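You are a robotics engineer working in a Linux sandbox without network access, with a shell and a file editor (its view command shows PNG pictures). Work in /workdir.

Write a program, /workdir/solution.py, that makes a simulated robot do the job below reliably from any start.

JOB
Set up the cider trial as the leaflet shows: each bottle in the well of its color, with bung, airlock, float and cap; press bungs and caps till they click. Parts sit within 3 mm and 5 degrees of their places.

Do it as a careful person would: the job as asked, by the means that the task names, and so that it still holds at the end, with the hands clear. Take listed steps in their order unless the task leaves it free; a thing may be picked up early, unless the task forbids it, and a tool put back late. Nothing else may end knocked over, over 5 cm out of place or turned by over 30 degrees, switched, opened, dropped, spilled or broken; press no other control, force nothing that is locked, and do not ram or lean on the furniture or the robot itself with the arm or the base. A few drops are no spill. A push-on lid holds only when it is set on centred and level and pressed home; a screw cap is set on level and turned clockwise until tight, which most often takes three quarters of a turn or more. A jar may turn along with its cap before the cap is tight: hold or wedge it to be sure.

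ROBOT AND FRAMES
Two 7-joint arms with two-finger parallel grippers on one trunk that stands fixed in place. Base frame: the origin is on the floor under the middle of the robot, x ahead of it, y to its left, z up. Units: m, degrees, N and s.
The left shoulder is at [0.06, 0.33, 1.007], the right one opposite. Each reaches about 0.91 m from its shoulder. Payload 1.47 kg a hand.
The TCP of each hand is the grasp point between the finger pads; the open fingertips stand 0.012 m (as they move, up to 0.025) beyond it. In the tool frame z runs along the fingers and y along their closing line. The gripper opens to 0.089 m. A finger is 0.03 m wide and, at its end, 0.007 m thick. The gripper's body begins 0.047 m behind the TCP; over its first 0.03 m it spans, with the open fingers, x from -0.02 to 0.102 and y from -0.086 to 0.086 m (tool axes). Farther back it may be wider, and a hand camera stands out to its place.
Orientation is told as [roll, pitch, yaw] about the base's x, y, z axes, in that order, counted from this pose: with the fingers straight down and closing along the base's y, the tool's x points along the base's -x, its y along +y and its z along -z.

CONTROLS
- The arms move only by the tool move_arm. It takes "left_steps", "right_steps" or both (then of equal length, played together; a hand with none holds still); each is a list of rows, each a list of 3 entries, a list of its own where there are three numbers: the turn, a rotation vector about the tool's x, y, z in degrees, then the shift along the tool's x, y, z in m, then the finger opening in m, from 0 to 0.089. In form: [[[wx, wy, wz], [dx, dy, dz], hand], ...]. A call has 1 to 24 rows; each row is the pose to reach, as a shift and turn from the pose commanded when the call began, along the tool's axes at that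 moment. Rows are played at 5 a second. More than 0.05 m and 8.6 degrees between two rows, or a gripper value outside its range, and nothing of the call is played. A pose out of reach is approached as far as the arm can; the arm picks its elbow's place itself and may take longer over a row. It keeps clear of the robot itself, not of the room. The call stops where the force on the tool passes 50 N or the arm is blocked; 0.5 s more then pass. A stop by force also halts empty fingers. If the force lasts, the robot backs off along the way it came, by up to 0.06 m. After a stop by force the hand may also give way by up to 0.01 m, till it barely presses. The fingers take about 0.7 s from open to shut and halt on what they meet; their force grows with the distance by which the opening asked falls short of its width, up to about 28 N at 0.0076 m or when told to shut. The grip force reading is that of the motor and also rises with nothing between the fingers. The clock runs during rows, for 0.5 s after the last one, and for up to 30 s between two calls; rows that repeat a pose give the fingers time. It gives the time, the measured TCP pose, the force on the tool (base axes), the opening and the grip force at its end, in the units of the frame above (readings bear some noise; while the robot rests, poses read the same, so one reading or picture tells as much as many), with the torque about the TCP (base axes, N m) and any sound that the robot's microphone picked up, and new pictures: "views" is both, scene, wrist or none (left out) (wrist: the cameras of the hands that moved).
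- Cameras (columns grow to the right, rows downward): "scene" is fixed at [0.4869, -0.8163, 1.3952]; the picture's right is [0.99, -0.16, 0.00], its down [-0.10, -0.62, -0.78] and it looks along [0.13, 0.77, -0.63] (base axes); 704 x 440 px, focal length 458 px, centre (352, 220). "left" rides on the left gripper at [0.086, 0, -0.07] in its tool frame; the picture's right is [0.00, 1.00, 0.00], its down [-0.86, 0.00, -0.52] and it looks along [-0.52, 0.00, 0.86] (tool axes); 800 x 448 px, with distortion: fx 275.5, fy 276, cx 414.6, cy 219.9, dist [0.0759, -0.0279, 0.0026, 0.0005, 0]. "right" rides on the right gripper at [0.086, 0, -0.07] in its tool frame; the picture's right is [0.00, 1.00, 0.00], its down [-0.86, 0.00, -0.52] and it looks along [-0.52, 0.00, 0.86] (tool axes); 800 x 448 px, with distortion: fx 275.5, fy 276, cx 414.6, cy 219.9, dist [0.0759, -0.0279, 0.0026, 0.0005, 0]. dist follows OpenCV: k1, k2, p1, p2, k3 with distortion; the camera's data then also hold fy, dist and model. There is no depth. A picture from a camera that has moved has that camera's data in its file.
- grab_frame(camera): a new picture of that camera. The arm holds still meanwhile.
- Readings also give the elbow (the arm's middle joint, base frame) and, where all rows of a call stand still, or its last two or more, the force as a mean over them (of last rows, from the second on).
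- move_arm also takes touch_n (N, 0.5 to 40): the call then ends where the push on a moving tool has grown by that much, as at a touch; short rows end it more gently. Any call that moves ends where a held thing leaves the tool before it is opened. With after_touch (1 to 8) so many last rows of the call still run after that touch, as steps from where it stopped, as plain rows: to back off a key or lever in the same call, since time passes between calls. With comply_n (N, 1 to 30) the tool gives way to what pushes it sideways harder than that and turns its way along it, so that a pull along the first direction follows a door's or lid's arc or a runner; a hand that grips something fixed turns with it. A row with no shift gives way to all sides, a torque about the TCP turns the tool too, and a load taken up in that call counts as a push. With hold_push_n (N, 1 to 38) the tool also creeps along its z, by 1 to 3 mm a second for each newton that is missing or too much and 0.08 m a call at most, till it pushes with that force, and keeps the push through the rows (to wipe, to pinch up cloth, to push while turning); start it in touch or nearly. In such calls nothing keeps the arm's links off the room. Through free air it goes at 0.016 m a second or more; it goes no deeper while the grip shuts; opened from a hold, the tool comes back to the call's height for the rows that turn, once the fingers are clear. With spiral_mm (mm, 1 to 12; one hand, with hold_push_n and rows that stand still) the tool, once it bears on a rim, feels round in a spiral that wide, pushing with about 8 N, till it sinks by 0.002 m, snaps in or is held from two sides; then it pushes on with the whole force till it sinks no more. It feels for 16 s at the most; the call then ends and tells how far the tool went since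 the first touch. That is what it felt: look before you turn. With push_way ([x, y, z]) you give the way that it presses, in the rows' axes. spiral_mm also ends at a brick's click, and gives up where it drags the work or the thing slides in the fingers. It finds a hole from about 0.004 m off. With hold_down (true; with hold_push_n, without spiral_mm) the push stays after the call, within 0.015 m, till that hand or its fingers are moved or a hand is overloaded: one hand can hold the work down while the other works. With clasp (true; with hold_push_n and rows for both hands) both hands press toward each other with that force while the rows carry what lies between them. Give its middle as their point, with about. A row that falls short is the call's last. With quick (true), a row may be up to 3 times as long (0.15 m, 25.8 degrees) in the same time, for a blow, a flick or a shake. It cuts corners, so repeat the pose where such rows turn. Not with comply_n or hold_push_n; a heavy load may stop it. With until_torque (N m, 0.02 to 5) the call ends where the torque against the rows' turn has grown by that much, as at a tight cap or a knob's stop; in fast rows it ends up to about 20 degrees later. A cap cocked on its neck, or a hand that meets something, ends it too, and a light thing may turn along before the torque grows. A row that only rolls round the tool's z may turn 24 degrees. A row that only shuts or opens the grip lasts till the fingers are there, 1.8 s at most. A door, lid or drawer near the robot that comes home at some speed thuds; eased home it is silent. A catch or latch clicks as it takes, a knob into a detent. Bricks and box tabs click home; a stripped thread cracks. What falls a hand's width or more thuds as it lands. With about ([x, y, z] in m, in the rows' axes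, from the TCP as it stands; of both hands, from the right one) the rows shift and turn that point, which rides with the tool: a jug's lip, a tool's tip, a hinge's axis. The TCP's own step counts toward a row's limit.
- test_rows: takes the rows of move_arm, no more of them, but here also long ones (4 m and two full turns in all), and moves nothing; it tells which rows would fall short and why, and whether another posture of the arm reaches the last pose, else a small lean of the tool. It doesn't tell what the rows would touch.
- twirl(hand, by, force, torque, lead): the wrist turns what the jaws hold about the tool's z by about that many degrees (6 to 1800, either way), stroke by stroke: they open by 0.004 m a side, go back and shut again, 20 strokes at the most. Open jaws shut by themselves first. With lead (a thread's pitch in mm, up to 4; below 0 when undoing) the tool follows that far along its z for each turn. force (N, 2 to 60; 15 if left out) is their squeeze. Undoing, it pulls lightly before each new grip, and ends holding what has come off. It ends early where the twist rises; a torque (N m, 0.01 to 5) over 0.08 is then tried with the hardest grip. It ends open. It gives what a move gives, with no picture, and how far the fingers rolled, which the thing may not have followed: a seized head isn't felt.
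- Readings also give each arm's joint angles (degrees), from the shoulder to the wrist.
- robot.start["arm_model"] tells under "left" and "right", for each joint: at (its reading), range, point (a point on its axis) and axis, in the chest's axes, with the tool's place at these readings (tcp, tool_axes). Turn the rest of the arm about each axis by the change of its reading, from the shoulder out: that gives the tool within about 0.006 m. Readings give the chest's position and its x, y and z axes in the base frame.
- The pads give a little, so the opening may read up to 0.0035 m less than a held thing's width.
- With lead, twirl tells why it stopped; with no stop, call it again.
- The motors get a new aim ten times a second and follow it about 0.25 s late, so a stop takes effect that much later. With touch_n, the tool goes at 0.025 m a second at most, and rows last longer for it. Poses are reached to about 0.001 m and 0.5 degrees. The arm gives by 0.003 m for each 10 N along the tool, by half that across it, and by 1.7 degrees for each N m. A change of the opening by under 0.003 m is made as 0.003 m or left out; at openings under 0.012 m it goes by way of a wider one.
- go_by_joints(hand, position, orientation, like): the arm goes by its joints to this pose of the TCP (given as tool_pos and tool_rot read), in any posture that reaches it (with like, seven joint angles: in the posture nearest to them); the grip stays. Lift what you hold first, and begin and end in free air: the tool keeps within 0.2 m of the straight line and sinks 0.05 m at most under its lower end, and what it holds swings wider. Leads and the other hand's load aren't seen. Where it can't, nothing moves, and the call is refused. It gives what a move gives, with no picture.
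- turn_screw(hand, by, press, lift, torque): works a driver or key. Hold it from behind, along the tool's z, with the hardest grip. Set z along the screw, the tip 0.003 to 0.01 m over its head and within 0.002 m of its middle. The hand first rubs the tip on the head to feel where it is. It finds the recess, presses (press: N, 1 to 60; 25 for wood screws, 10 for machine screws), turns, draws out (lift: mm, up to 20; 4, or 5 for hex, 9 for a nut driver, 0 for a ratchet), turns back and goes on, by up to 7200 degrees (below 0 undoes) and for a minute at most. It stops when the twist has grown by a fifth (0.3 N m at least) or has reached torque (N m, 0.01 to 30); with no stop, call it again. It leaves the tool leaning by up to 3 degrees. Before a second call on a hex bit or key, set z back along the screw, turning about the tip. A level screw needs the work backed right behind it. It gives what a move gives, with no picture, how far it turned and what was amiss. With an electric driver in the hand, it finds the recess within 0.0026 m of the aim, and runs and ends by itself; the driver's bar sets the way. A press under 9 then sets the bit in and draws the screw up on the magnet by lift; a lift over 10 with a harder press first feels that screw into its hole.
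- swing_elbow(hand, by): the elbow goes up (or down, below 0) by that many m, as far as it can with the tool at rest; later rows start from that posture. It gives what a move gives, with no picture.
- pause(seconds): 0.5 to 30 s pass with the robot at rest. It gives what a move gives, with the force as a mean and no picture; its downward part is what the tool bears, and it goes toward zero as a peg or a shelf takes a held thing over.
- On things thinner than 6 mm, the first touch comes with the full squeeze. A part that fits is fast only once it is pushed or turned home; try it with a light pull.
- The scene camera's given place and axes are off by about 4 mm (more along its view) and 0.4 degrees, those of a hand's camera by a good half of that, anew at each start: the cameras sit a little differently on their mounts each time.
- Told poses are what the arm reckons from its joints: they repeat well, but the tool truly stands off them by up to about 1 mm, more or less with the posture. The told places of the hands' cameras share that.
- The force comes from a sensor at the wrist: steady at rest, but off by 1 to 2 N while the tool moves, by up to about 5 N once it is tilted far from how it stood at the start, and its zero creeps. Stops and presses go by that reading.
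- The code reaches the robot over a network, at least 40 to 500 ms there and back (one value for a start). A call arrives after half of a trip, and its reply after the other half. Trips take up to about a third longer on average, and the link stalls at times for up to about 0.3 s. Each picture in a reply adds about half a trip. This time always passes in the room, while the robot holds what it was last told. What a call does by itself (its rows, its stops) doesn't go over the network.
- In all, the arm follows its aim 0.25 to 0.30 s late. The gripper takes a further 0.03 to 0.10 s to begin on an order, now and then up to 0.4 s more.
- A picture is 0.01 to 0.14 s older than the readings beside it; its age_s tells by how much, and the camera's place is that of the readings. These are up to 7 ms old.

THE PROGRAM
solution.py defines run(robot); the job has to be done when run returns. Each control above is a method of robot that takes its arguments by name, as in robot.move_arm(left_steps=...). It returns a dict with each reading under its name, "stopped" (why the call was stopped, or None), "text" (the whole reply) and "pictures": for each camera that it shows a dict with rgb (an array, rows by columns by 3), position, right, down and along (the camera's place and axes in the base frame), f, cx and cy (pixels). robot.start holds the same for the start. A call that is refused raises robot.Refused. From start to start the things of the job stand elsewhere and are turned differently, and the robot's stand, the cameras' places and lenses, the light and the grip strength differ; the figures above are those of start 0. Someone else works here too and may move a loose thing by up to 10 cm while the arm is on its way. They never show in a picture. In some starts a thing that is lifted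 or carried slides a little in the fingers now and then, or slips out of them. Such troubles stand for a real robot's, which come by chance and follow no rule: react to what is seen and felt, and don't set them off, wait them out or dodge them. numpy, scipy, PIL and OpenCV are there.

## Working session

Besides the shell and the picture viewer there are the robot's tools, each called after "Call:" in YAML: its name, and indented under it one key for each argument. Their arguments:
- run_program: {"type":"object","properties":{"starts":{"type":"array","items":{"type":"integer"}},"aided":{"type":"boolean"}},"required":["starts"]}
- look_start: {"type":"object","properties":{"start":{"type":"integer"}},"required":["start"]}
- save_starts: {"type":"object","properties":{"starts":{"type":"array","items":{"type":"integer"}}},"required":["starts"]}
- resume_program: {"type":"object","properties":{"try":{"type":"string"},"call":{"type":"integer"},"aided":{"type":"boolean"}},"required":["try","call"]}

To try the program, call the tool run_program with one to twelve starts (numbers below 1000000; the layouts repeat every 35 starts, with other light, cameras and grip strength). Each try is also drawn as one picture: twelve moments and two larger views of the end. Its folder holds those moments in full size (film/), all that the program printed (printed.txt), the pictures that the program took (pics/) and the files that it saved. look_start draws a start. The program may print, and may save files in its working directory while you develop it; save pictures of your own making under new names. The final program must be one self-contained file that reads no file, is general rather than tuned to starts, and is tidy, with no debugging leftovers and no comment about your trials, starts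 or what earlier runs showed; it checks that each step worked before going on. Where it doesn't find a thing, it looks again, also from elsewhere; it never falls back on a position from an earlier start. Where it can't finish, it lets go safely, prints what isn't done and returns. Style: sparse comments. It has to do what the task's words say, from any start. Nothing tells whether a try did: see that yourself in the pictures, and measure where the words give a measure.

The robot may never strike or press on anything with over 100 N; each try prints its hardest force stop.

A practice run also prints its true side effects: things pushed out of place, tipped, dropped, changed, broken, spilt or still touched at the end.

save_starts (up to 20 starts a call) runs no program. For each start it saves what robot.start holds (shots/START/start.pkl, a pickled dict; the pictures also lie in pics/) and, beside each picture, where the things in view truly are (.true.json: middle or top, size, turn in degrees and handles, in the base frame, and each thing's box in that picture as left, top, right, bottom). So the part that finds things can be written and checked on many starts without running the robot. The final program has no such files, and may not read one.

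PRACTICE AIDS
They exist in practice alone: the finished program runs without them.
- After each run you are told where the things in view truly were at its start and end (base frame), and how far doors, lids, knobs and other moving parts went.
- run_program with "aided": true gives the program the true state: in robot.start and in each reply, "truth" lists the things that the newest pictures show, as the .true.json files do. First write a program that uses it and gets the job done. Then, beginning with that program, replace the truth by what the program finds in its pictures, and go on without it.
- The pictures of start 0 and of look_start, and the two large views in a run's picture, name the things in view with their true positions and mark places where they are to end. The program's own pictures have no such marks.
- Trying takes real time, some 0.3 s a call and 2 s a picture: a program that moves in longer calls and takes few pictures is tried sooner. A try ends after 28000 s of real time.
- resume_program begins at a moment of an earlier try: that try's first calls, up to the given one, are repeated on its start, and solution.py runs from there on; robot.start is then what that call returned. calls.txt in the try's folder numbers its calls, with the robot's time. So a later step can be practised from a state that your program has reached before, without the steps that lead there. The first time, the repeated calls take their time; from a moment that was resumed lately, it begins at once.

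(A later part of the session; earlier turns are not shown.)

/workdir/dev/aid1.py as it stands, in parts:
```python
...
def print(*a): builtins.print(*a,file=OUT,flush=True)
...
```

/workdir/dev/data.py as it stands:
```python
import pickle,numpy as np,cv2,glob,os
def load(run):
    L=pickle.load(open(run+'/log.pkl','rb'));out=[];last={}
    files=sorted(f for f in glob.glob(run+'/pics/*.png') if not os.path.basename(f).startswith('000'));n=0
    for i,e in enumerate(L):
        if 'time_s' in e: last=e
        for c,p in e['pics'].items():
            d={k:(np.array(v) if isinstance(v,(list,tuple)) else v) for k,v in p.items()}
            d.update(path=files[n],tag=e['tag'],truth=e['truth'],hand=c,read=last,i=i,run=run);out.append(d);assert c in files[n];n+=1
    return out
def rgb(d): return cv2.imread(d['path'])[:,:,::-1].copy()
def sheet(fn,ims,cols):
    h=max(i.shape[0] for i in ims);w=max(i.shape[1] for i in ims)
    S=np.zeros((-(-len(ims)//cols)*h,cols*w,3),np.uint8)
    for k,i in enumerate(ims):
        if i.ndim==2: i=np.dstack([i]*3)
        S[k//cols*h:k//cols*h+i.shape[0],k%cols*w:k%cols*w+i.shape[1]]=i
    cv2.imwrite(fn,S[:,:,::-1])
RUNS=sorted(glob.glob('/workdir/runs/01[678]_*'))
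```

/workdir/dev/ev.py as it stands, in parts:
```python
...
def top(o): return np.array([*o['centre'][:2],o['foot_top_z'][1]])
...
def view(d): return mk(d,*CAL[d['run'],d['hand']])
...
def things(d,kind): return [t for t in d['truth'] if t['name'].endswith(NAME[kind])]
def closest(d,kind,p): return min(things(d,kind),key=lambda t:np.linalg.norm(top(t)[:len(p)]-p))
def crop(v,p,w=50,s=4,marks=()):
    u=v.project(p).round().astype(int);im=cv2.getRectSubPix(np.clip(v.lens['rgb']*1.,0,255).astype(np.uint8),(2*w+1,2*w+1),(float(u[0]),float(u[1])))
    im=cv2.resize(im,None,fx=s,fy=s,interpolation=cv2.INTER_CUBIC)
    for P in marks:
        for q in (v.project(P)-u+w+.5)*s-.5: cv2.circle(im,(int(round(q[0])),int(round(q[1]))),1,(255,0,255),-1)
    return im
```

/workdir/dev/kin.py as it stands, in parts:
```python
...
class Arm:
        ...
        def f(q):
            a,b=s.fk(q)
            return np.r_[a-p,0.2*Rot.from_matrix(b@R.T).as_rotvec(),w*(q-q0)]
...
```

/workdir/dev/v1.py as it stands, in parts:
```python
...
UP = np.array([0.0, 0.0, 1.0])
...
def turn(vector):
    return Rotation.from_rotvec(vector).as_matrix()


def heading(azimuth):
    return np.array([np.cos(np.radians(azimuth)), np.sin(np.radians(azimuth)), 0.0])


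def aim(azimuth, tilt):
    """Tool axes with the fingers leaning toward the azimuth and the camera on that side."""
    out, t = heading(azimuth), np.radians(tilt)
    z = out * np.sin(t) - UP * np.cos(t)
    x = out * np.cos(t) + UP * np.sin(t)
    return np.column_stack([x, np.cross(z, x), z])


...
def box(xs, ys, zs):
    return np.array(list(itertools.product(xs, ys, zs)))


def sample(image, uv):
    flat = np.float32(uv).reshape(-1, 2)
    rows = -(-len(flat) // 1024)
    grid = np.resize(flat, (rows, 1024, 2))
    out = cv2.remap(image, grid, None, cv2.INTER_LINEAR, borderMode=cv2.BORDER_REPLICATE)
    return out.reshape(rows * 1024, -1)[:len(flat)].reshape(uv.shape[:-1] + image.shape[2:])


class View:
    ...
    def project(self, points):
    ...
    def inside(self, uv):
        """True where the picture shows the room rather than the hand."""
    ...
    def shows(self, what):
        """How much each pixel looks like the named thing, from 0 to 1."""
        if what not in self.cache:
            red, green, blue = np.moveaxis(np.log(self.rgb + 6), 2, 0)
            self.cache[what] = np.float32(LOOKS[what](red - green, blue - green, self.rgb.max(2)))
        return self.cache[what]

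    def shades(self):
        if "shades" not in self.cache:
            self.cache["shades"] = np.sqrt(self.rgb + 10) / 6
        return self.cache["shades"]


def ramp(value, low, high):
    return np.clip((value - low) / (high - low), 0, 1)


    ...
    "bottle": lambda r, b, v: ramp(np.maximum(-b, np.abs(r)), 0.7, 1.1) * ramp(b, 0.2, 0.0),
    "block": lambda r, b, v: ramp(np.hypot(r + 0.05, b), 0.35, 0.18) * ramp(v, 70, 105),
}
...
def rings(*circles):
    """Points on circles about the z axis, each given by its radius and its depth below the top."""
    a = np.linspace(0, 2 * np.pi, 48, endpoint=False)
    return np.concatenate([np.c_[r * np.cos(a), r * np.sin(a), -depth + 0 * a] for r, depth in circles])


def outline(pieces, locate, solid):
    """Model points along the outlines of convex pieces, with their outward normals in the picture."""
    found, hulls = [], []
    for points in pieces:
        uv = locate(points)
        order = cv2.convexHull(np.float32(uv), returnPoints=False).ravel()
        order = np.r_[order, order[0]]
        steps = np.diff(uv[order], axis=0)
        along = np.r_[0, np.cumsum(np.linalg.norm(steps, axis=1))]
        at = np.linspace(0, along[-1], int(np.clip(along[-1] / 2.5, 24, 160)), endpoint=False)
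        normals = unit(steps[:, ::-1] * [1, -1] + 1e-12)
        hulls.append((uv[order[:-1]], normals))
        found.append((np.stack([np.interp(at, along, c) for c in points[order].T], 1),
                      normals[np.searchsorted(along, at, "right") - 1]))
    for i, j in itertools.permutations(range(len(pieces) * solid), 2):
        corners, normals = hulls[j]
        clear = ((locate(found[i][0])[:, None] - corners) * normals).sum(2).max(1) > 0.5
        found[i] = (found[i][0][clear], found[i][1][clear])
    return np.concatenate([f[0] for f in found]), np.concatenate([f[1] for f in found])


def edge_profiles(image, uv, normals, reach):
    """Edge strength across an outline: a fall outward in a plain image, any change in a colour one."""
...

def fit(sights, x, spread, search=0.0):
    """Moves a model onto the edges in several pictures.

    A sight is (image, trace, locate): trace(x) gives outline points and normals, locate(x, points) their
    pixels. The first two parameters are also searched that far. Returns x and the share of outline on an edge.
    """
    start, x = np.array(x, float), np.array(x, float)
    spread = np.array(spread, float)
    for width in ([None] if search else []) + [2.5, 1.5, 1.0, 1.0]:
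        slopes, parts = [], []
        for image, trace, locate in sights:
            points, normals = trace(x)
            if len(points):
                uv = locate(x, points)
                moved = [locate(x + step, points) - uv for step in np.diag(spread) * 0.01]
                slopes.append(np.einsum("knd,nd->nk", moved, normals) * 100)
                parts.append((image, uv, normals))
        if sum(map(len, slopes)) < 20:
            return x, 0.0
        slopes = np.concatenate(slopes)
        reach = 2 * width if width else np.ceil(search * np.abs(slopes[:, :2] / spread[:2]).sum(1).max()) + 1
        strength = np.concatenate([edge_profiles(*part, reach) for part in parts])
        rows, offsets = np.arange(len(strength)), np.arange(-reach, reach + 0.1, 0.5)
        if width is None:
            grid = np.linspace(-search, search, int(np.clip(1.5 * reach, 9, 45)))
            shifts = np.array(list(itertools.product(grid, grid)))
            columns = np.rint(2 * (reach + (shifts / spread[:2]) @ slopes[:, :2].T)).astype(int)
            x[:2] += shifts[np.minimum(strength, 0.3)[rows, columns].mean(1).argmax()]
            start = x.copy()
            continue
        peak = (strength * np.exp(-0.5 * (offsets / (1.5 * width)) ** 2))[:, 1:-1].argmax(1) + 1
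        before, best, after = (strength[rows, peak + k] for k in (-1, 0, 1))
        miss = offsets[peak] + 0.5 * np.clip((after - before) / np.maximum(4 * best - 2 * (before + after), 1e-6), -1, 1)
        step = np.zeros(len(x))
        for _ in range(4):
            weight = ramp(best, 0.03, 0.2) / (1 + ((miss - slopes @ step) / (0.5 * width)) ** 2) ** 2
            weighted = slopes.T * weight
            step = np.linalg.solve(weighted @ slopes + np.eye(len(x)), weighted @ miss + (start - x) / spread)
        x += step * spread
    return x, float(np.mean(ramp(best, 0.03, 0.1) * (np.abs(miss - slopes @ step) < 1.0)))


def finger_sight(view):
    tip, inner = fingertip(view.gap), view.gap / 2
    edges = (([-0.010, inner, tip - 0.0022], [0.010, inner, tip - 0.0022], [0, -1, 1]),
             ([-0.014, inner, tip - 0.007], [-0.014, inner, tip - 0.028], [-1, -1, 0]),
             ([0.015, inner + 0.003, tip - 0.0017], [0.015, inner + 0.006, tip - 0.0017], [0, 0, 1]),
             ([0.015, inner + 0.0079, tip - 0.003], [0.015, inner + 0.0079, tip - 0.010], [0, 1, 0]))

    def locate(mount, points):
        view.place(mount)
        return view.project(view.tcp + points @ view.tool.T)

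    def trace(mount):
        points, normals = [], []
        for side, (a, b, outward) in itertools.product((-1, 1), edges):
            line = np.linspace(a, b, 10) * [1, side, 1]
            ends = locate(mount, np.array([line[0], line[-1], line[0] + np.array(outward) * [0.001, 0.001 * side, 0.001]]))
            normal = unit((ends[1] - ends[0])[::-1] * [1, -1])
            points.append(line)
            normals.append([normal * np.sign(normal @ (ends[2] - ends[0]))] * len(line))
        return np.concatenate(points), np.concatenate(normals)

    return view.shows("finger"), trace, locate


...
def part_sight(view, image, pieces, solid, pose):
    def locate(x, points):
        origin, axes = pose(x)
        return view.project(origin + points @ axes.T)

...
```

View /tmp/a.png

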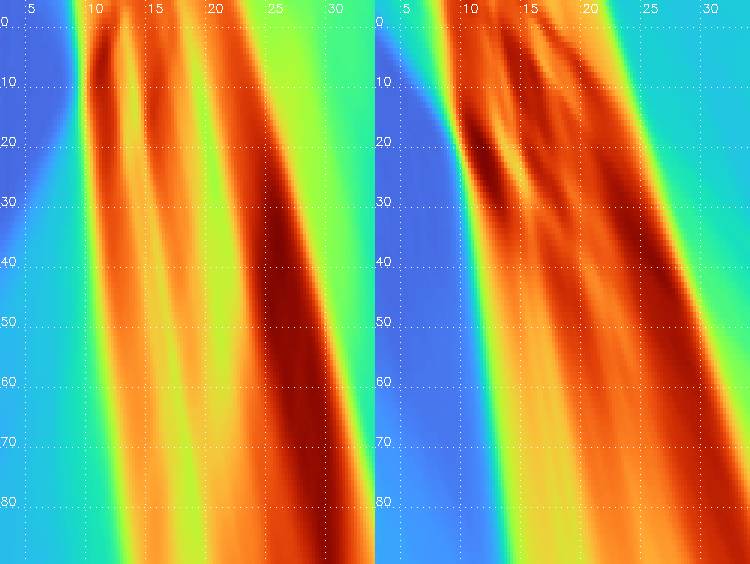

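```bash
cd /workdir/dev; python3 - <<'E'
s=open('v1.py').read()
s=s.replace('''    for i, j in itertools.permutations(range(len(pieces) * solid), 2):
        corners, normals = hulls[j]
        clear = ((locate(found[i][0])[:, None] - corners) * normals).sum(2).max(1) > 0.5
''','''    for i, j in itertools.permutations(range(len(pieces) * abs(solid)), 2):
        corners, normals = hulls[j]
        clear = ((locate(found[i][0])[:, None] - corners) * normals).sum(2).max(1) * solid > 0
''')
s=s.replace('''    def shades(self):
        if "shades" not in self.cache:
            self.cache["shades"] = np.sqrt(self.rgb + 10) / 6
        return self.cache["shades"]
''','''    def edges(self, what):
        if what == "any":
            return self.cache.setdefault(what, np.sqrt(self.rgb + 10) / 6) if what not in self.cache else self.cache[what]
        return self.shows(what)
''')
s=s.replace('''    "block": lambda''','''    "bright": lambda r, b, v: np.sqrt(v) / 4,
    "dark": lambda r, b, v: -np.sqrt(v) / 4,
    "pale": lambda r, b, v: b * 0.7 + np.sqrt(v) / 8,
    "block": lambda''')
open('v1.py','w').write(s)
E
cat > t1.py <<'E'
from ev import *
import sys,collections
M={'bung':[('bung',[rings((.018,0),(.018,.012)),rings((.0135,.012),(.0104,.028))],1)],
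 'cap':[('cap',[rings((.0195,0),(.0195,.012))],1)],
 'float':[('any',[rings((.01275,0),(.01275,.042))],1)],
 'airlock':[('pale',[rings((.0165,0))],0)],
 'bottle':[('bright',[rings((.0115,.004)),rings((.0115,.022))],-1),('any',[rings((.017,0),(.017,.008)),rings((.025,.04),(.029,.058),(.029,.103))],1)]}
exec(sys.argv[2]) if len(sys.argv)>2 else 0
def measure(kind,V,guess,zs=.002,search=.006,model=None):
    pose=lambda x:(x[:3],np.eye(3))
    S=[part_sight(v,v.edges(w),p,so,pose) for v in V for w,p,so in (model or M[kind])]
    return fit(S,guess,[.003,.003,zs],search)
rng=np.random.default_rng(0);E=collections.defaultdict(list)
for r in RUNS:
    D=load(r)
    for i,d in enumerate(D):
        t=d['tag'].split();kind=t[0]
        if kind not in sys.argv[1].split(',') or t[1] not in('nadir','pre','shut','placed'): continue
        v=view(d);o=closest(d,kind,(v.eye if t[1] in('nadir','placed') else v.tcp)[:2]);p=top(o)
        if o['tilt']>2 or np.linalg.norm((p-v.eye)[:2])>.05: continue
        g=p+np.r_[rng.uniform(-.004,.004,2),0]
        sets={t[1]:[v]}
        if t[1]=='pre' and closest(D[i-1],kind,p)['centre']==o['centre']: sets['both']=[view(D[i-1]),v]
        for k,V in sets.items():
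            x,q=measure(kind,V,g);e=(x-p)@aim(np.degrees(np.arctan2(*v.tool[1::-1,0])),0)*[1,1,-1]*1000
            E[kind,k].append(np.r_[e,q,RUNS.index(r),i])
for k,e in E.items():
    e=np.array(e);w=np.argmax(np.hypot(e[:,0],e[:,1]));print(k,len(e),'mean',e[:,:3].mean(0),'sd',e[:,:3].std(0),'q',np.percentile(e[:,3],[0,5,50]),'worst',e[w])
E
time python3 t1.py bottle,bung,airlock,float,cap
```

```text
('bottle', 'nadir') 62 mean [ 0.21 -0.32  0.68] sd [0.58 0.7  1.29] q [0.64 0.68 0.77] worst [ 1.29 -1.69  1.    0.67  0.   29.  ]
('bottle', 'pre') 62 mean [ 0.4  -0.13  1.62] sd [0.59 0.54 0.83] q [0.56 0.64 0.77] worst [ 0.39 -1.75  1.65  0.67  0.   13.  ]
('bottle', 'both') 62 mean [ 0.3  -0.27  1.41] sd [0.54 0.57 0.88] q [0.67 0.69 0.75] worst [-0.04 -1.79  0.42  0.69  0.   13.  ]
('bottle', 'shut') 62 mean [0.27 0.02 1.07] sd [0.57 0.44 0.87] q [0.47 0.52 0.69] worst [ 1.74  0.39  2.61  0.68  7.   20.  ]
('bottle', 'placed') 60 mean [ 0.42 -0.17  0.47] sd [0.62 0.65 0.99] q [0.57 0.62 0.71] worst [ 0.32 -1.87 -0.55  0.77  0.   22.  ]
('bung', 'nadir') 59 mean [-0.07 -0.23  0.8 ] sd [0.39 0.57 1.19] q [0.99 1.   1.  ] worst [ 0.25 -1.59  0.19  1.   12.   48.  ]
('bung', 'pre') 57 mean [ 0.   -0.14  0.16] sd [0.39 0.52 0.75] q [0.98 0.99 1.  ] worst [ 0.49 -1.44  0.53  1.   12.   49.  ]
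('bung', 'both') 56 mean [ 0.01 -0.13  0.16] sd [0.35 0.52 0.63] q [0.9  0.94 1.  ] worst [ 0.33 -1.53  0.22  1.   12.   49.  ]
('bung', 'shut') 56 mean [0.05 0.28 0.27] sd [0.33 2.11 0.17] q [0.4  0.44 0.49] worst [-0.11  3.82  0.15  0.49 10.   34.  ]
('bung', 'placed') 52 mean [ 0.12 -0.1   3.8 ] sd [0.52 0.55 1.13] q [0.51 0.63 0.98] worst [ 1.37  0.61  4.4   0.62  7.   45.  ]
('airlock', 'nadir') 53 mean [-0.23  0.02  2.92] sd [0.4  0.57 0.83] q [0.72 0.8  0.93] worst [-0.3   1.56  4.21  0.99  2.   62.  ]
('airlock', 'pre') 53 mean [0.04 0.01 2.31] sd [0.44 0.61 0.86] q [0.79 0.82 0.94] worst [-0.21  1.57  3.04  0.95  2.   63.  ]
('airlock', 'both') 53 mean [0.   0.02 2.27] sd [0.45 0.6  0.86] q [0.76 0.83 0.91] worst [ 0.68 -1.43  3.18  0.9   0.   84.  ]
('airlock', 'shut') 53 mean [-0.19 -0.01  1.28] sd [0.33 0.59 0.8 ] q [0.66 0.87 0.97] worst [-0.78  1.4   0.98  0.98 11.   64.  ]
('airlock', 'placed') 52 mean [-0.58 -0.3   1.81] sd [0.54 0.65 0.89] q [0.86 0.88 0.96] worst [-2.   -0.85  0.74  1.    6.   65.  ]
('float', 'nadir') 54 mean [-0.11  0.14  2.57] sd [0.5  0.76 1.51] q [0.45 0.47 1.  ] worst [-1.11  2.04  0.66  0.52  2.   68.  ]
('float', 'pre') 54 mean [0.35 0.28 2.16] sd [0.52 0.68 1.35] q [0.61 0.69 0.83] worst [ 1.04  1.58  2.63  0.85  3.   79.  ]
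('float', 'both') 54 mean [0.26 0.2  2.  ] sd [0.47 0.67 1.21] q [0.6  0.67 0.8 ] worst [-0.18  1.76  4.61  0.98  2.   69.  ]
('float', 'shut') 54 mean [0.22 0.11 0.9 ] sd [0.49 0.81 1.14] q [0.57 0.66 0.81] worst [ 0.34 -1.98  0.26  0.67  0.   91.  ]
('float', 'placed') 52 mean [ 0.58  0.18 -0.16] sd [0.94 1.27 0.99] q [0.41 0.48 0.74] worst [ 4.   -2.16  0.33  0.41 12.   85.  ]
('cap', 'nadir') 56 mean [-0.15  0.03  2.76] sd [0.51 0.78 1.32] q [0.38 0.51 0.99] worst [ 0.88 -2.01 -0.01  0.4  14.   86.  ]
('cap', 'pre') 53 mean [ 0.2  -0.03  2.57] sd [0.51 0.72 1.47] q [0.45 0.56 0.89] worst [-0.07 -2.33  1.16  0.45 14.   87.  ]
('cap', 'both') 52 mean [-0.   -0.08  2.11] sd [0.44 0.72 1.36] q [0.49 0.57 0.83] worst [-0.05 -2.22  1.45  0.49 14.   87.  ]
('cap', 'shut') 52 mean [ 0.25 -0.06  2.19] sd [0.62 0.77 1.64] q [0.34 0.76 0.85] worst [ 1.05 -2.25  0.58  0.34 14.   88.  ]
('cap', 'placed') 49 mean [-0.32 -0.16 -1.6 ] sd [0.46 0.65 1.  ] q [0.76 0.8  0.96] worst [ -0.69  -1.38  -1.4    0.85  14.   107.  ]
real	0m42.224s
user	0m40.992s
sys	0m1.044s
```

```bash
cd /workdir/dev; python3 - <<'E'
s=open('v1.py').read()
a=s.index('def fit(sights');b=s.index('def finger_sight')
s=s[:a]+'''def fit(sights, x, spread, search=0.0):
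    """Moves a model onto the edges in several pictures.

    A sight is (image, trace, locate): trace(x) gives outline points and normals, locate(x, points) their
    pixels. The first two parameters are also searched that far. Returns x and the share of outline on an edge.
    """
    start, x, spread = np.array(x, float), np.array(x, float), np.array(spread, float)
    swell = np.zeros(len(sights))
    for width in ([None] if search else []) + [2.5, 1.5, 1.0, 1.0]:
        slopes, parts = [], []
        for k, (image, trace, locate) in enumerate(sights):
            points, normals = trace(x)
            if len(points):
                uv = locate(x, points)
                moved = [locate(x + step, points) - uv for step in np.diag(spread) * 0.01]
                slopes.append(np.c_[np.einsum("knd,nd->nk", moved, normals) * 100,
                                    np.tile(np.eye(len(sights))[k] * BLUR, (len(uv), 1))])
                parts.append((image, uv + normals * swell[k] * BLUR, normals))
        if sum(map(len, slopes)) < 20:
            return x, 0.0
        slopes = np.concatenate(slopes)
        reach = 2 * width if width else np.ceil(search * np.abs(slopes[:, :2] / spread[:2]).sum(1).max()) + 1
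        strength = np.concatenate([edge_profiles(*part, reach) for part in parts])
        rows, offsets = np.arange(len(strength)), np.arange(-reach, reach + 0.1, 0.5)
        if width is None:
            grid = np.linspace(-search, search, int(np.clip(1.5 * reach, 9, 45)))
            shifts = np.array(list(itertools.product(grid, grid)))
            columns = np.rint(2 * (reach + (shifts / spread[:2]) @ slopes[:, :2].T)).astype(int)
            votes = cv2.blur(np.minimum(strength, 0.3), (5, 1))[rows, columns].mean(1)
            x[:2] += shifts[votes.argmax()]
            start = x.copy()
            continue
        peak = (strength * np.exp(-0.5 * (offsets / (1.5 * width)) ** 2))[:, 1:-1].argmax(1) + 1
        before, best, after = (strength[rows, peak + k] for k in (-1, 0, 1))
        bend = np.maximum(2 * best - before - after, 1e-6)
        miss = offsets[peak] + np.clip((after - before) / bend / 4, -0.5, 0.5)
        pull = np.r_[(start - x) / spread, -swell]
        step = np.zeros(len(pull))
        for _ in range(4):
            weighted = slopes.T * ramp(best, 0.03, 0.2) / (1 + ((miss - slopes @ step) / (0.7 * width)) ** 2) ** 2
            step = np.linalg.solve(weighted @ slopes + np.eye(len(pull)), weighted @ miss + pull)
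        x += step[:len(x)] * spread
        swell += step[len(x):]
    fit.swell = swell * BLUR
    return x, float(np.mean(ramp(best, 0.03, 0.1) * (np.abs(miss - slopes @ step) < 1.0)))


BLUR = 0.3
'''+s[b:]
open('v1.py','w').write(s)
s=open('t1.py').read()
s=s.replace("zs=.002","zs=.0003").replace("np.r_[e,q,RUNS.index(r),i]","np.r_[e,q,RUNS.index(r),i,d['hand']=='left',fit.swell[-len(M[kind]):]]")
s=s[:s.index('for k,e in E.items()')]+'''for k,e in E.items():
    e=np.array(e);w=np.argmax(np.hypot(e[:,0],e[:,1]));g=e[:,4]*2+e[:,6];z=np.concatenate([(e[g==u,:2]-e[g==u,:2].mean(0))*np.sqrt(1/(1-1/(g==u).sum())) for u in set(g) if (g==u).sum()>1])
    print('%s %-6s'%k,'mean',e[:,:3].mean(0),'sd',e[:,:2].std(0),'in',z.std(0),'q',np.percentile(e[:,3],[0,50]),'swell',e[:,7:].mean(0),e[:,7:].std(0),'worst',e[w,[0,1,4,5]])
'''
s=s.replace("            x,q=measure","            if k=='both' or (k=='shut' and kind=='bung'): continue\n            x,q=measure")
open('t1.py','w').write(s)
E
time python3 t1.py bottle,bung,airlock,float,cap
```

```text
bottle nadir  mean [ 0.18 -0.19  0.05] sd [0.54 0.65] in [0.41 0.42] q [0.67 0.87] swell [ 0.57 -0.  ] [0.17 0.21] worst [ 0.   -1.75  0.   12.  ]
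bottle pre    mean [-0.07 -0.1   0.09] sd [0.49 0.54] in [0.46 0.31] q [0.69 0.82] swell [0.52 0.18] [0.16 0.21] worst [-1.63 -0.49  3.    7.  ]
bottle shut   mean [-0.17  0.06  0.09] sd [0.42 0.37] in [0.37 0.26] q [0.45 0.8 ] swell [0.54 0.05] [0.18 0.15] worst [-1.57 -0.54  3.    8.  ]
bottle placed mean [ 0.47 -0.18  0.06] sd [0.57 0.63] in [0.41 0.4 ] q [0.69 0.79] swell [0.58 0.01] [0.14 0.13] worst [ 0.22 -1.83  0.   22.  ]
bung nadir  mean [-0.06 -0.23  0.02] sd [0.39 0.57] in [0.24 0.35] q [1. 1.] swell [0.14] [0.2] worst [-0.82 -1.4   6.   24.  ]
bung pre    mean [-0.03 -0.14  0.01] sd [0.39 0.52] in [0.25 0.26] q [0.96 1.  ] swell [0.04] [0.16] worst [ 0.38 -1.44 12.   49.  ]
bung placed mean [ 0.12 -0.09  0.14] sd [0.51 0.55] in [0.45 0.38] q [0.52 0.96] swell [0.71] [0.2] worst [ 1.24  0.64  7.   45.  ]
airlock nadir  mean [-0.18  0.03  0.08] sd [0.42 0.57] in [0.12 0.22] q [0.81 0.92] swell [0.49] [0.14] worst [-0.28  1.59  2.   62.  ]
airlock pre    mean [-0.5   0.02  0.11] sd [0.4  0.62] in [0.17 0.29] q [0.8  0.94] swell [0.46] [0.16] worst [-1.    1.59  2.   63.  ]
airlock shut   mean [-0.61  0.01  0.15] sd [0.31 0.6 ] in [0.24 0.32] q [0.56 0.95] swell [0.33] [0.21] worst [-1.14  1.41 11.   64.  ]
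airlock placed mean [-0.59 -0.31  0.06] sd [0.54 0.65] in [0.5  0.41] q [0.87 1.  ] swell [0.32] [0.15] worst [-2.04 -0.87  6.   65.  ]
float nadir  mean [-0.13  0.    0.09] sd [0.46 0.68] in [0.17 0.28] q [0.6 1. ] swell [0.7] [0.11] worst [-0.55  1.71  2.   68.  ]
float pre    mean [-0.09  0.16  0.08] sd [0.41 0.7 ] in [0.21 0.27] q [0.73 0.97] swell [0.49] [0.2] worst [-0.46  1.77  2.   69.  ]
float shut   mean [-0.02  0.12  0.05] sd [0.44 0.74] in [0.2  0.37] q [0.58 0.82] swell [0.24] [0.18] worst [-0.36  1.7  10.   74.  ]
float placed mean [ 0.53  0.33 -0.01] sd [1.   1.18] in [0.88 0.86] q [0.48 0.8 ] swell [-0.1] [0.27] worst [ 4.02 -2.15 12.   85.  ]
cap nadir  mean [-0.18  0.06  0.1 ] sd [0.48 0.79] in [0.22 0.31] q [0.49 1.  ] swell [0.53] [0.23] worst [-0.01 -2.2  14.   86.  ]
cap pre    mean [-0.36 -0.05  0.15] sd [0.41 0.74] in [0.27 0.48] q [0.44 0.87] swell [0.55] [0.3] worst [-0.41 -2.33 14.   87.  ]
cap shut   mean [-0.25 -0.03  0.14] sd [0.48 0.82] in [0.33 0.55] q [0.31 0.81] swell [0.4] [0.28] worst [ 0.89 -2.34 14.   88.  ]
cap placed mean [-0.33 -0.15 -0.07] sd [0.46 0.65] in [0.31 0.34] q [0.77 0.99] swell [-0.32] [0.19] worst [ -0.72  -1.41  14.   107.  ]
real	0m37.044s
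user	0m36.380s
sys	0m0.764s
```

```bash
cd /workdir/dev; python3 - <<'E'
from ev import *
ims=[]
for ri,i,kind,R,w in((14,86,'cap',.0195,50),(14,87,'cap',.0195,60),(14,88,'cap',.0195,70),(12,85,'float',.01275,50),(6,65,'airlock',.0165,50),(2,68,'float',.01275,40),(7,45,'bung',.018,50),(9,-3,'airlock',.0165,40)):
    D=load(RUNS[ri]);d=D[i] if i>0 else [d for d in D if d['tag']=='cap target'][0];v=view(d);o=closest(d,kind,v.eye[:2]);p=top(o)
    ims.append(crop(v,p,w,200/w,[p+rings((R,0))[::3]]))
sheet('/tmp/a.png',ims,4)
E
```

```text
(no output)
```

View /tmp/a.png

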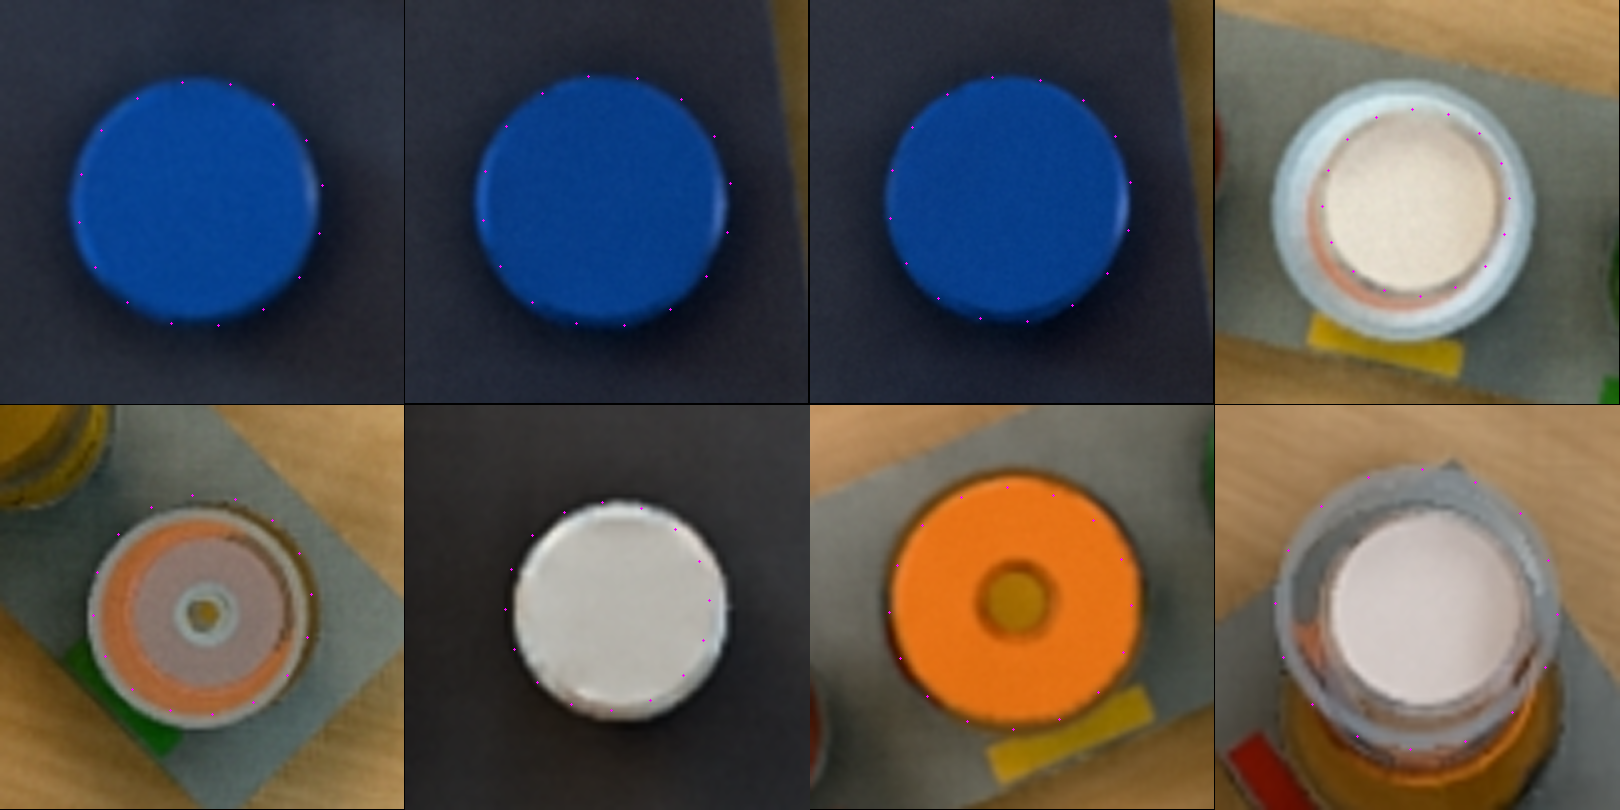

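```bash
cd /workdir/dev; python3 - <<'E'
s=open('v1.py').read()
a=s.index('    def edges(self');b=s.index('def ramp')
s=s[:a]+'''    def edges(self, mix):
        """The picture as one mix of its colours, or all three where mix is None."""
        if mix not in self.cache:
            root = np.sqrt(self.rgb + 10) / 6
            self.cache[mix] = root if mix is None else root @ np.float32(mix)
        return self.cache[mix]


'''+s[b:]
open('v1.py','w').write(s)
s=open('t1.py').read()
s=s.replace("[('bung',[","[((1,0,-.6),[").replace("[('cap',[","[((-1,0,1),[").replace("'any'","None").replace("'pale'","(-.2,0,1.5)").replace("'bright'","(1,.5,0)")
s=s.replace(".01275",".013").replace(".0165",".0167").replace(".0115",".0119").replace(".0195",".0196")
open('t1.py','w').write(s)
E
python3 t1.py bottle,bung,airlock,float,cap | cut -c1-150
cat > t2.py <<'E'
from ev import *
import collections
exec(open('t1.py').read().split('exec(')[0])
E=collections.defaultdict(list)
for r in RUNS:
    D=load(r);row=[]
    for i,d in enumerate(D):
        t=d['tag'].split();kind=t[0]
        if t[-1] not in('target',) or kind=='bung': continue
        v=view(d);o=closest(d,kind,v.tcp[:2]);p=top(o)
        pose=lambda x:(x[:3],np.eye(3))
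        x,q=fit([part_sight(v,v.edges(w),pp,so,pose) for w,pp,so in M[kind]],p,[.003,.003,.0005],.005)
        row.append((d['hand'][0],kind[:2],1000*(x-v.tcp)@v.tool[:,1],1000*(p-v.tcp)@v.tool[:,1],q))
    print(r[-7:],*['%s %.1f(%.1f) sd %.1f q %.2f |'%(h,np.mean(a:=[x[2] for x in row if x[0]==h]),np.mean([x[3] for x in row if x[0]==h]),np.std(a),min(x[4] for x in row if x[0]==h)) for h in 'lr' if any(x[0]==h for x in row)])
E
python3 t2.py
```

```text
bottle nadir  mean [ 0.16 -0.14  0.04] sd [0.48 0.58] in [0.34 0.36] q [0.78 0.94] swell [ 0.45 -0.02] [0.06 0.2 ] worst [-0.02 -1.76  0.   12.  ]
bottle pre    mean [-0.11 -0.08  0.05] sd [0.44 0.53] in [0.37 0.3 ] q [0.75 0.86] swell [0.26 0.13] [0.15 0.18] worst [-0.3  -1.64  0.   13.  ]
bottle shut   mean [-0.12  0.03  0.07] sd [0.38 0.36] in [0.3  0.27] q [0.68 0.87] swell [0.24 0.09] [0.27 0.13] worst [-0.77 -0.81  0.   25.  ]
bottle placed mean [ 0.31 -0.12  0.06] sd [0.47 0.62] in [0.35 0.37] q [0.82 0.92] swell [0.5  0.08] [0.08 0.12] worst [ 0.13 -1.7   0.   22.  ]
bung nadir  mean [ 0.06 -0.04  0.07] sd [0.41 0.56] in [0.23 0.35] q [1. 1.] swell [0.43] [0.11] worst [ 0.42 -1.38 12.   48.  ]
bung pre    mean [-0.06 -0.03  0.06] sd [0.41 0.5 ] in [0.24 0.25] q [1. 1.] swell [0.24] [0.13] worst [ 0.39 -1.32 12.   49.  ]
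bung placed mean [ 0.33 -0.06  0.12] sd [0.43 0.53] in [0.31 0.38] q [0.89 1.  ] swell [0.6] [0.18] worst [ 1.42  0.65 10.   45.  ]
airlock nadir  mean [-0.14  0.02  0.03] sd [0.43 0.57] in [0.12 0.21] q [0.97 1.  ] swell [0.19] [0.13] worst [-0.28  1.56  2.   62.  ]
airlock pre    mean [-0.4   0.03  0.04] sd [0.41 0.61] in [0.15 0.29] q [0.9 1. ] swell [0.16] [0.17] worst [-0.83  1.6   2.   63.  ]
airlock shut   mean [-0.51  0.04  0.02] sd [0.3  0.57] in [0.21 0.33] q [0.87 1.  ] swell [0.05] [0.23] worst [-1.1   1.43 11.   64.  ]
airlock placed mean [-0.56 -0.28  0.02] sd [0.54 0.65] in [0.5  0.41] q [0.99 1.  ] swell [0.1] [0.15] worst [-2.   -0.84  6.   65.  ]
float nadir  mean [-0.15 -0.    0.05] sd [0.46 0.68] in [0.16 0.27] q [0.96 1.  ] swell [0.41] [0.13] worst [-0.54  1.71  2.   68.  ]
float pre    mean [-0.03  0.09  0.04] sd [0.41 0.67] in [0.21 0.24] q [0.79 0.99] swell [0.25] [0.16] worst [-0.45  1.78  2.   69.  ]
float shut   mean [-0.02  0.05 -0.  ] sd [0.4  0.74] in [0.19 0.28] q [0.73 0.88] swell [0.04] [0.17] worst [-0.32  1.65  2.   70.  ]
float placed mean [ 0.75  0.59 -0.  ] sd [1.32 1.43] in [1.18 1.18] q [0.45 0.64] swell [-0.03] [0.25] worst [ 3.78 -2.05 12.   85.  ]
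cap nadir  mean [-0.11  0.05 -0.02] sd [0.44 0.65] in [0.21 0.29] q [0.92 1.  ] swell [-0.1] [0.15] worst [ 0.34  1.69  2.   86.  ]
cap pre    mean [-0.04  0.06 -0.07] sd [0.37 0.61] in [0.19 0.23] q [0.84 0.96] swell [-0.25] [0.2] worst [ 0.27  1.53  2.   87.  ]
cap shut   mean [-0.12 -0.01 -0.14] sd [0.4 0.7] in [0.23 0.3 ] q [0.63 0.97] swell [-0.38] [0.19] worst [-0.44  1.79  2.   88.  ]
cap placed mean [-0.23 -0.12 -0.09] sd [0.46 0.66] in [0.32 0.37] q [0.94 1.  ] swell [-0.4] [0.14] worst [ -0.9   -1.65  14.   107.  ]
start22 l -0.5(-0.2) sd 0.2 q 0.76 | r 0.1(0.8) sd 0.2 q 0.81 |
_start1 l 0.1(0.3) sd 0.3 q 0.76 |
_start2 l -0.2(-0.5) sd 0.1 q 0.85 | r -0.4(-1.6) sd 0.1 q 0.98 |
_start4 l -0.1(0.2) sd 0.2 q 0.79 | r 0.3(-0.6) sd 0.1 q 0.89 |
_start5 l 0.1(-0.2) sd 0.2 q 0.87 | r 0.0(0.1) sd 0.3 q 0.90 |
_start6 l -0.1(0.3) sd 0.3 q 0.83 | r -0.1(0.1) sd 0.1 q 0.90 |
_start7 l 0.0(0.2) sd 0.1 q 0.73 | r -0.2(-0.5) sd 0.3 q 0.78 |
start10 l 0.1(-0.6) sd 0.2 q 0.87 | r -0.1(-0.1) sd 0.2 q 0.88 |
start11 l 0.0(0.1) sd 0.1 q 0.85 | r -0.1(0.3) sd 0.2 q 0.98 |
start12 l 0.2(0.2) sd 0.1 q 0.85 | r 0.1(-0.4) sd 0.1 q 0.87 |
start13 l 0.1(-0.3) sd 0.0 q 0.77 | r -0.2(-0.2) sd 0.1 q 0.93 |
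start14 l 0.2(-0.0) sd 0.1 q 0.80 | r -0.3(-0.9) sd 0.1 q 0.91 |
start15 l -0.1(0.1) sd 0.1 q 0.80 | r 0.0(0.6) sd 0.3 q 0.91 |
start16 l -0.1(-0.4) sd 0.2 q 0.78 | r 0.0(0.0) sd 0.2 q 0.38 |
start17 l 0.2(-0.1) sd 0.0 q 0.89 | r -0.2(0.4) sd 0.1 q 0.81 |
start18 l 0.1(-0.1) sd 0.0 q 0.87 | r 0.3(0.5) sd 0.2 q 0.82 |
start19 l 0.2(0.5) sd 0.1 q 0.80 | r -0.4(-0.5) sd 0.1 q 0.69 |
_start8 l -0.1(-0.1) sd 0.2 q 0.83 | r 0.1(0.3) sd 0.1 q 0.92 |
_start9 l 0.0(0.2) sd 0.2 q 0.89 | r 0.1(-0.5) sd 0.2 q 0.84 |
```

```bash
cd /workdir/dev; cat >> v1.py <<'E'


class Kind:
    def __init__(self, name, width, height, grip, body, sights):
        self.name, self.width, self.height, self.grip = name, width, height, grip
        self.body = [rings(*piece) for piece in body]
        self.sights = [(mix, [rings(*piece) for piece in pieces or body], solid) for mix, pieces, solid in sights]


BOTTLE = Kind("bottle", 0.034, 0.135, 0.022,
              [[(0.017, 0), (0.017, 0.008)], [(0.025, 0.04), (0.029, 0.058), (0.029, 0.103)]],
              [((1, 0.5, 0), [[(0.0121, 0.004)], [(0.0121, 0.022)]], -1), (None, None, 1)])
BUNG = Kind("bung", 0.036, 0.028, 0.011,
            [[(0.0181, 0), (0.0181, 0.012)], [(0.0135, 0.012), (0.0104, 0.028)]], [((1, 0, -0.6), None, 1)])
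AIRLOCK = Kind("airlock", 0.033, 0.079, 0.030,
               [[(0.0167, 0), (0.0167, 0.05)], [(0.0045, 0.05), (0.004, 0.079)]],
               [((-0.2, 0, 1.5), [[(0.0167, 0)]], 0)])
FLOAT = Kind("float", 0.026, 0.042, 0.014, [[(0.0131, 0), (0.0131, 0.042)]], [(None, None, 1)])
CAP = Kind("cap", 0.039, 0.012, 0.0095, [[(0.0195, 0), (0.0195, 0.012)]], [((-1, 0, 1), None, 1)])
STEP = 0.003
GRID = np.stack(np.meshgrid(np.arange(0.45, 0.96, STEP), np.arange(-0.66, 0.66, STEP), [0.0], indexing="ij"), -1)[:, :, 0]


def layer(view, what, z):
    uv = view.project(GRID + z * UP)
    return sample(view.shows(what), uv), np.float32(view.inside(uv))


def disc(radius):
    r = np.arange(-np.ceil(radius / STEP), np.ceil(radius / STEP) + 1) * STEP
    return np.float32(ramp(np.hypot(r[:, None], r), radius + STEP / 2, radius - STEP / 2))


def spots(views, what, radius, heights, count=8):
    """Likely places of round things of a colour, best first, as (score, xy)."""
    total, weight = 0, 0
    for view, z in itertools.product(views, heights):
        colour, seen = layer(view, what, z)
        (core, near), (wide, far) = ([cv2.filter2D(a, -1, disc(r)) for a in (colour * seen, seen)]
                                     for r in (radius, radius + 0.012))
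        share = (near / disc(radius).sum()) ** 2
        total = total + share * (core / (near + 1e-3) - 0.8 * (wide - core) / np.maximum(far - near, 1))
        weight = weight + share
    score, found = total / (weight + 0.3), []
    while len(found) < count and score.max() > 0.15:
        best = GRID[np.unravel_index(score.argmax(), score.shape)]
        found.append((float(score.max()), best[:2]))
        score[np.linalg.norm(GRID - best, axis=2) < 2 * radius] = 0
    return found


def measure(kind, views, top, search=0.006, loose=0.003, sights=None):
    """Fits an upright part near the given place of its top."""
    def pose(x):
        return x, np.eye(3)

    return fit([part_sight(view, view.edges(mix), pieces, solid, pose)
                for view in views for mix, pieces, solid in sights or kind.sights],
               top, [0.003, 0.003, loose], search)


BLOCK_SIZE = np.array([0.27, 0.09, 0.035])
WELLS = np.outer([-1, 0, 1], [0.085, 0, 0])
WELL_RADIUS = 0.0295


def block_pose(x):
    return x[:3], turn(x[3] * UP)


def fit_block(views, x, search, spread):
    slab = box([-0.135, 0.135], [-0.045, 0.045], [0.0])
    rims = [well + rings((WELL_RADIUS, 0)) for well in WELLS]
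    return fit([part_sight(view, view.edges(mix), pieces, 0, block_pose)
                for view in views for mix, pieces in (((-0.6, -0.6, -0.6), rims), (None, [slab]))], x, spread, search)


def find_block(views, z):
    layers = [layer(view, "block", z) for view in views]
    grey = sum(colour * seen for colour, seen in layers) / (sum(seen for _, seen in layers) + 0.01)
    r = np.arange(-54, 55) * STEP
    around = np.stack(np.meshgrid(r, r, [0.0], indexing="ij"), -1)[:, :, 0]
    guesses = []
    for angle in np.radians(np.arange(0, 180, 3)):
        local = around @ turn(angle * UP)
        beyond = (np.abs(local) - BLOCK_SIZE / 2)[..., :2].max(2)
        solid = (beyond < 0) & (np.linalg.norm(local[:, :, None] - WELLS, axis=3).min(2) > WELL_RADIUS)
        bare = ~solid & (beyond < 0.018)
        score = cv2.filter2D(grey, -1, np.float32(solid / solid.sum() - bare / bare.sum()))
        guesses.append((score.max(), [*GRID[np.unravel_index(score.argmax(), score.shape)][:2], z, angle]))
    guess = max(guesses, key=lambda g: g[0])[1]
    x, _ = fit_block(views, guess, 0.008, [0.004, 0.004, 0.006, 0.03])
    return fit_block(views, x, 0, [0.004, 0.004, 0.006, 0.03])


def tint(colours):
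    """The hue that the more vivid of these colours share, as a vector whose length tells how vivid they are."""
    share = colours / (colours.max(1, keepdims=True) + 10)
    hues = share @ np.array([[1, 0], [-0.5, 0.866], [-0.5, -0.866]])
    vivid = np.linalg.norm(hues, axis=1)
    return np.median(hues[vivid >= np.median(vivid)], axis=0) if len(hues) else np.zeros(2)


def colours_at(view, points):
    uv = view.project(points)
    return sample(view.rgb, uv)[view.inside(uv)]


def well_tints(views, block):
    """The colour of the strip beside each well; the strips lie along one edge of the block."""
    origin, axes = block_pose(block)
    sides = []
    for side in (-0.039, 0.039):
        strip = box(np.linspace(-0.016, 0.016, 9), [side - 0.002, side + 0.002], [0.0])
        sides.append([tint(np.concatenate([colours_at(view, origin + (well + strip) @ axes.T) for view in views]))
                      for well in WELLS])
    return max(sides, key=lambda tints: np.linalg.norm(tints, axis=1).sum())


def label_tint(views, top, others):
    """The colour of a bottle's label, from the pictures that show it from the side."""
    colours = [np.zeros((0, 3))]
    for view in views:
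        toward = (view.eye - top)[:2]
        azimuth = np.degrees(np.arctan2(toward[1], toward[0]))
        band = np.array([top + 0.029 * heading(azimuth + a) - depth * UP
                         for a in range(-40, 41, 10) for depth in (0.075, 0.083, 0.091, 0.097)])
        rays = view.eye - band
        clear = np.full(len(band), np.linalg.norm(toward) > 0.4 * rays[0, 2])
        for other, z in itertools.product(others, np.arange(0, 0.1, 0.01)):
            passing = band + rays * (other[2] - z - band[:, 2:]) / rays[:, 2:]
            clear &= np.linalg.norm((passing - other)[:, :2], axis=1) > 0.032
        if clear.any():
            colours.append(colours_at(view, band[clear]))
    return tint(np.concatenate(colours))
E
cat > t3.py <<'E'
from ev import *
import time
for r in RUNS:
    D=load(r);O=[d for d in D if d['tag']=='over'];V=[view(d) for d in O];t0=time.time()
    x,q=find_block(V,.775);b=[o for o in O[0]['truth'] if 'block' in o['name']][0]
    hue=lambda t:'%.0f/%.1f'%(np.degrees(np.arctan2(t[1],t[0])),np.linalg.norm(t))
    s='%s blk %s %.1f q%.2f %s'%(r[-2:],((x[:3]-top(b))*1000).round(1),np.degrees(x[3])-180-b['yaw'],q,' '.join(hue(t) for t in well_tints(V,x)))
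    for kind,rad,hs in((BOTTLE,.025,(.77,.8,.83)),(BUNG,.017,(.77,)),(AIRLOCK,.015,(.79,.805,.82)),(FLOAT,.012,(.765,.785)),(CAP,.018,(.755,))):
        C=spots(V,kind.name,rad,hs);T=[top(o) for o in things(O[0],kind.name)]
        dist=np.array([[np.linalg.norm(c[1]-t[:2]) for t in T] for c in C]);good=dist.min(1)<.012;sc=np.array([c[0] for c in C])
        s+=' |%s n%d e%.0f %.2f/%.2f'%(kind.name[:2],good.sum(),dist.min(0).max()*1000,sc[good].min(),sc[~good].max(initial=0))
        if kind is BOTTLE:
            P=[np.r_[C[i][1],.883] for i in dist.argmin(0)];s+=' '+' '.join(hue(label_tint(V,p,[o for o in P if o is not p])) for p in P)
    print(s,'%.1fs'%(time.time()-t0))
E
python3 t3.py
```

```text
22 blk [-0.4  2.3 -0. ] 0.5 q0.75 106/0.7 47/0.8 7/0.8 |bo n2 e12 0.44/0.41 7/0.9 48/0.8 110/0.7 |bu n3 e2 0.68/0.31 |ai n3 e6 0.46/0.46 |fl n3 e5 0.40/0.36 |ca n3 e2 0.69/0.00 1.1s
t1 blk [-0.3  1.1  1.4] 0.2 q0.81 119/0.7 48/0.8 6/0.8 |bo n2 e15 0.48/0.44 4/0.9 47/0.8 123/0.8 |bu n3 e4 0.67/0.33 |ai n3 e4 0.45/0.48 |fl n3 e4 0.42/0.38 |ca n3 e3 0.66/0.00 1.0s
t2 blk [ 1.6  0.1 -0.8] 0.2 q0.93 116/0.7 48/0.8 6/0.8 |bo n2 e14 0.53/0.43 5/0.9 48/0.8 124/0.7 |bu n3 e2 0.68/0.27 |ai n3 e2 0.54/0.45 |fl n3 e6 0.40/0.31 |ca n3 e5 0.68/0.00 1.0s
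t4 blk [0.1 1.5 0.5] 0.0 q0.80 114/0.7 48/0.8 7/0.8 |bo n2 e13 0.53/0.44 6/0.9 48/0.8 124/0.7 |bu n3 e2 0.70/0.31 |ai n3 e4 0.38/0.46 |fl n3 e6 0.43/0.40 |ca n3 e1 0.70/0.00 1.0s
t5 blk [ 1.  -0.9  1.7] 0.5 q0.92 115/0.6 48/0.8 7/0.8 |bo n2 e15 0.52/0.40 5/0.9 48/0.8 124/0.7 |bu n3 e4 0.69/0.28 |ai n3 e3 0.54/0.49 |fl n3 e8 0.40/0.35 |ca n3 e6 0.65/0.00 1.0s
t6 blk [1.2 0.4 1.1] 0.2 q0.87 115/0.6 48/0.8 8/0.8 |bo n2 e16 0.33/0.39 4/0.8 48/0.8 127/0.7 |bu n3 e4 0.67/0.25 |ai n3 e4 0.38/0.45 |fl n3 e6 0.42/0.31 |ca n3 e4 0.65/0.00 1.0s
t7 blk [ 0.2  0.5 -1.8] -0.1 q0.97 119/0.7 48/0.8 8/0.8 |bo n2 e16 0.53/0.43 6/0.9 47/0.8 121/0.8 |bu n3 e4 0.69/0.33 |ai n1 e111 0.40/0.46 |fl n3 e4 0.45/0.40 |ca n3 e2 0.67/0.00 1.0s
10 blk [0.2 0.7 1.5] -0.1 q0.75 112/0.6 48/0.8 7/0.8 |bo n2 e15 0.52/0.44 6/0.8 48/0.8 119/0.7 |bu n3 e1 0.69/0.28 |ai n3 e4 0.54/0.47 |fl n3 e4 0.38/0.38 |ca n3 e3 0.67/0.00 1.0s
11 blk [0.4 2.  2.3] 0.0 q0.85 119/0.7 48/0.8 6/0.8 |bo n3 e10 0.39/0.43 4/0.9 48/0.8 127/0.7 |bu n3 e2 0.69/0.34 |ai n3 e7 0.48/0.49 |fl n3 e6 0.43/0.37 |ca n3 e4 0.67/0.00 1.0sTraceback (most recent call last):
  File "/workdir/dev/t3.py", line 11, in <module>
    s+=' |%s n%d e%.0f %.2f/%.2f'%(kind.name[:2],good.sum(),dist.min(0).max()*1000,sc[good].min(),sc[~good].max(initial=0))
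                                                                                   ~~~~~~~~~~~~^^
    return umr_minimum(a, axis, None, out, keepdims, initial, where)
ValueError: zero-size array to reduction operation minimum which has no identity
```

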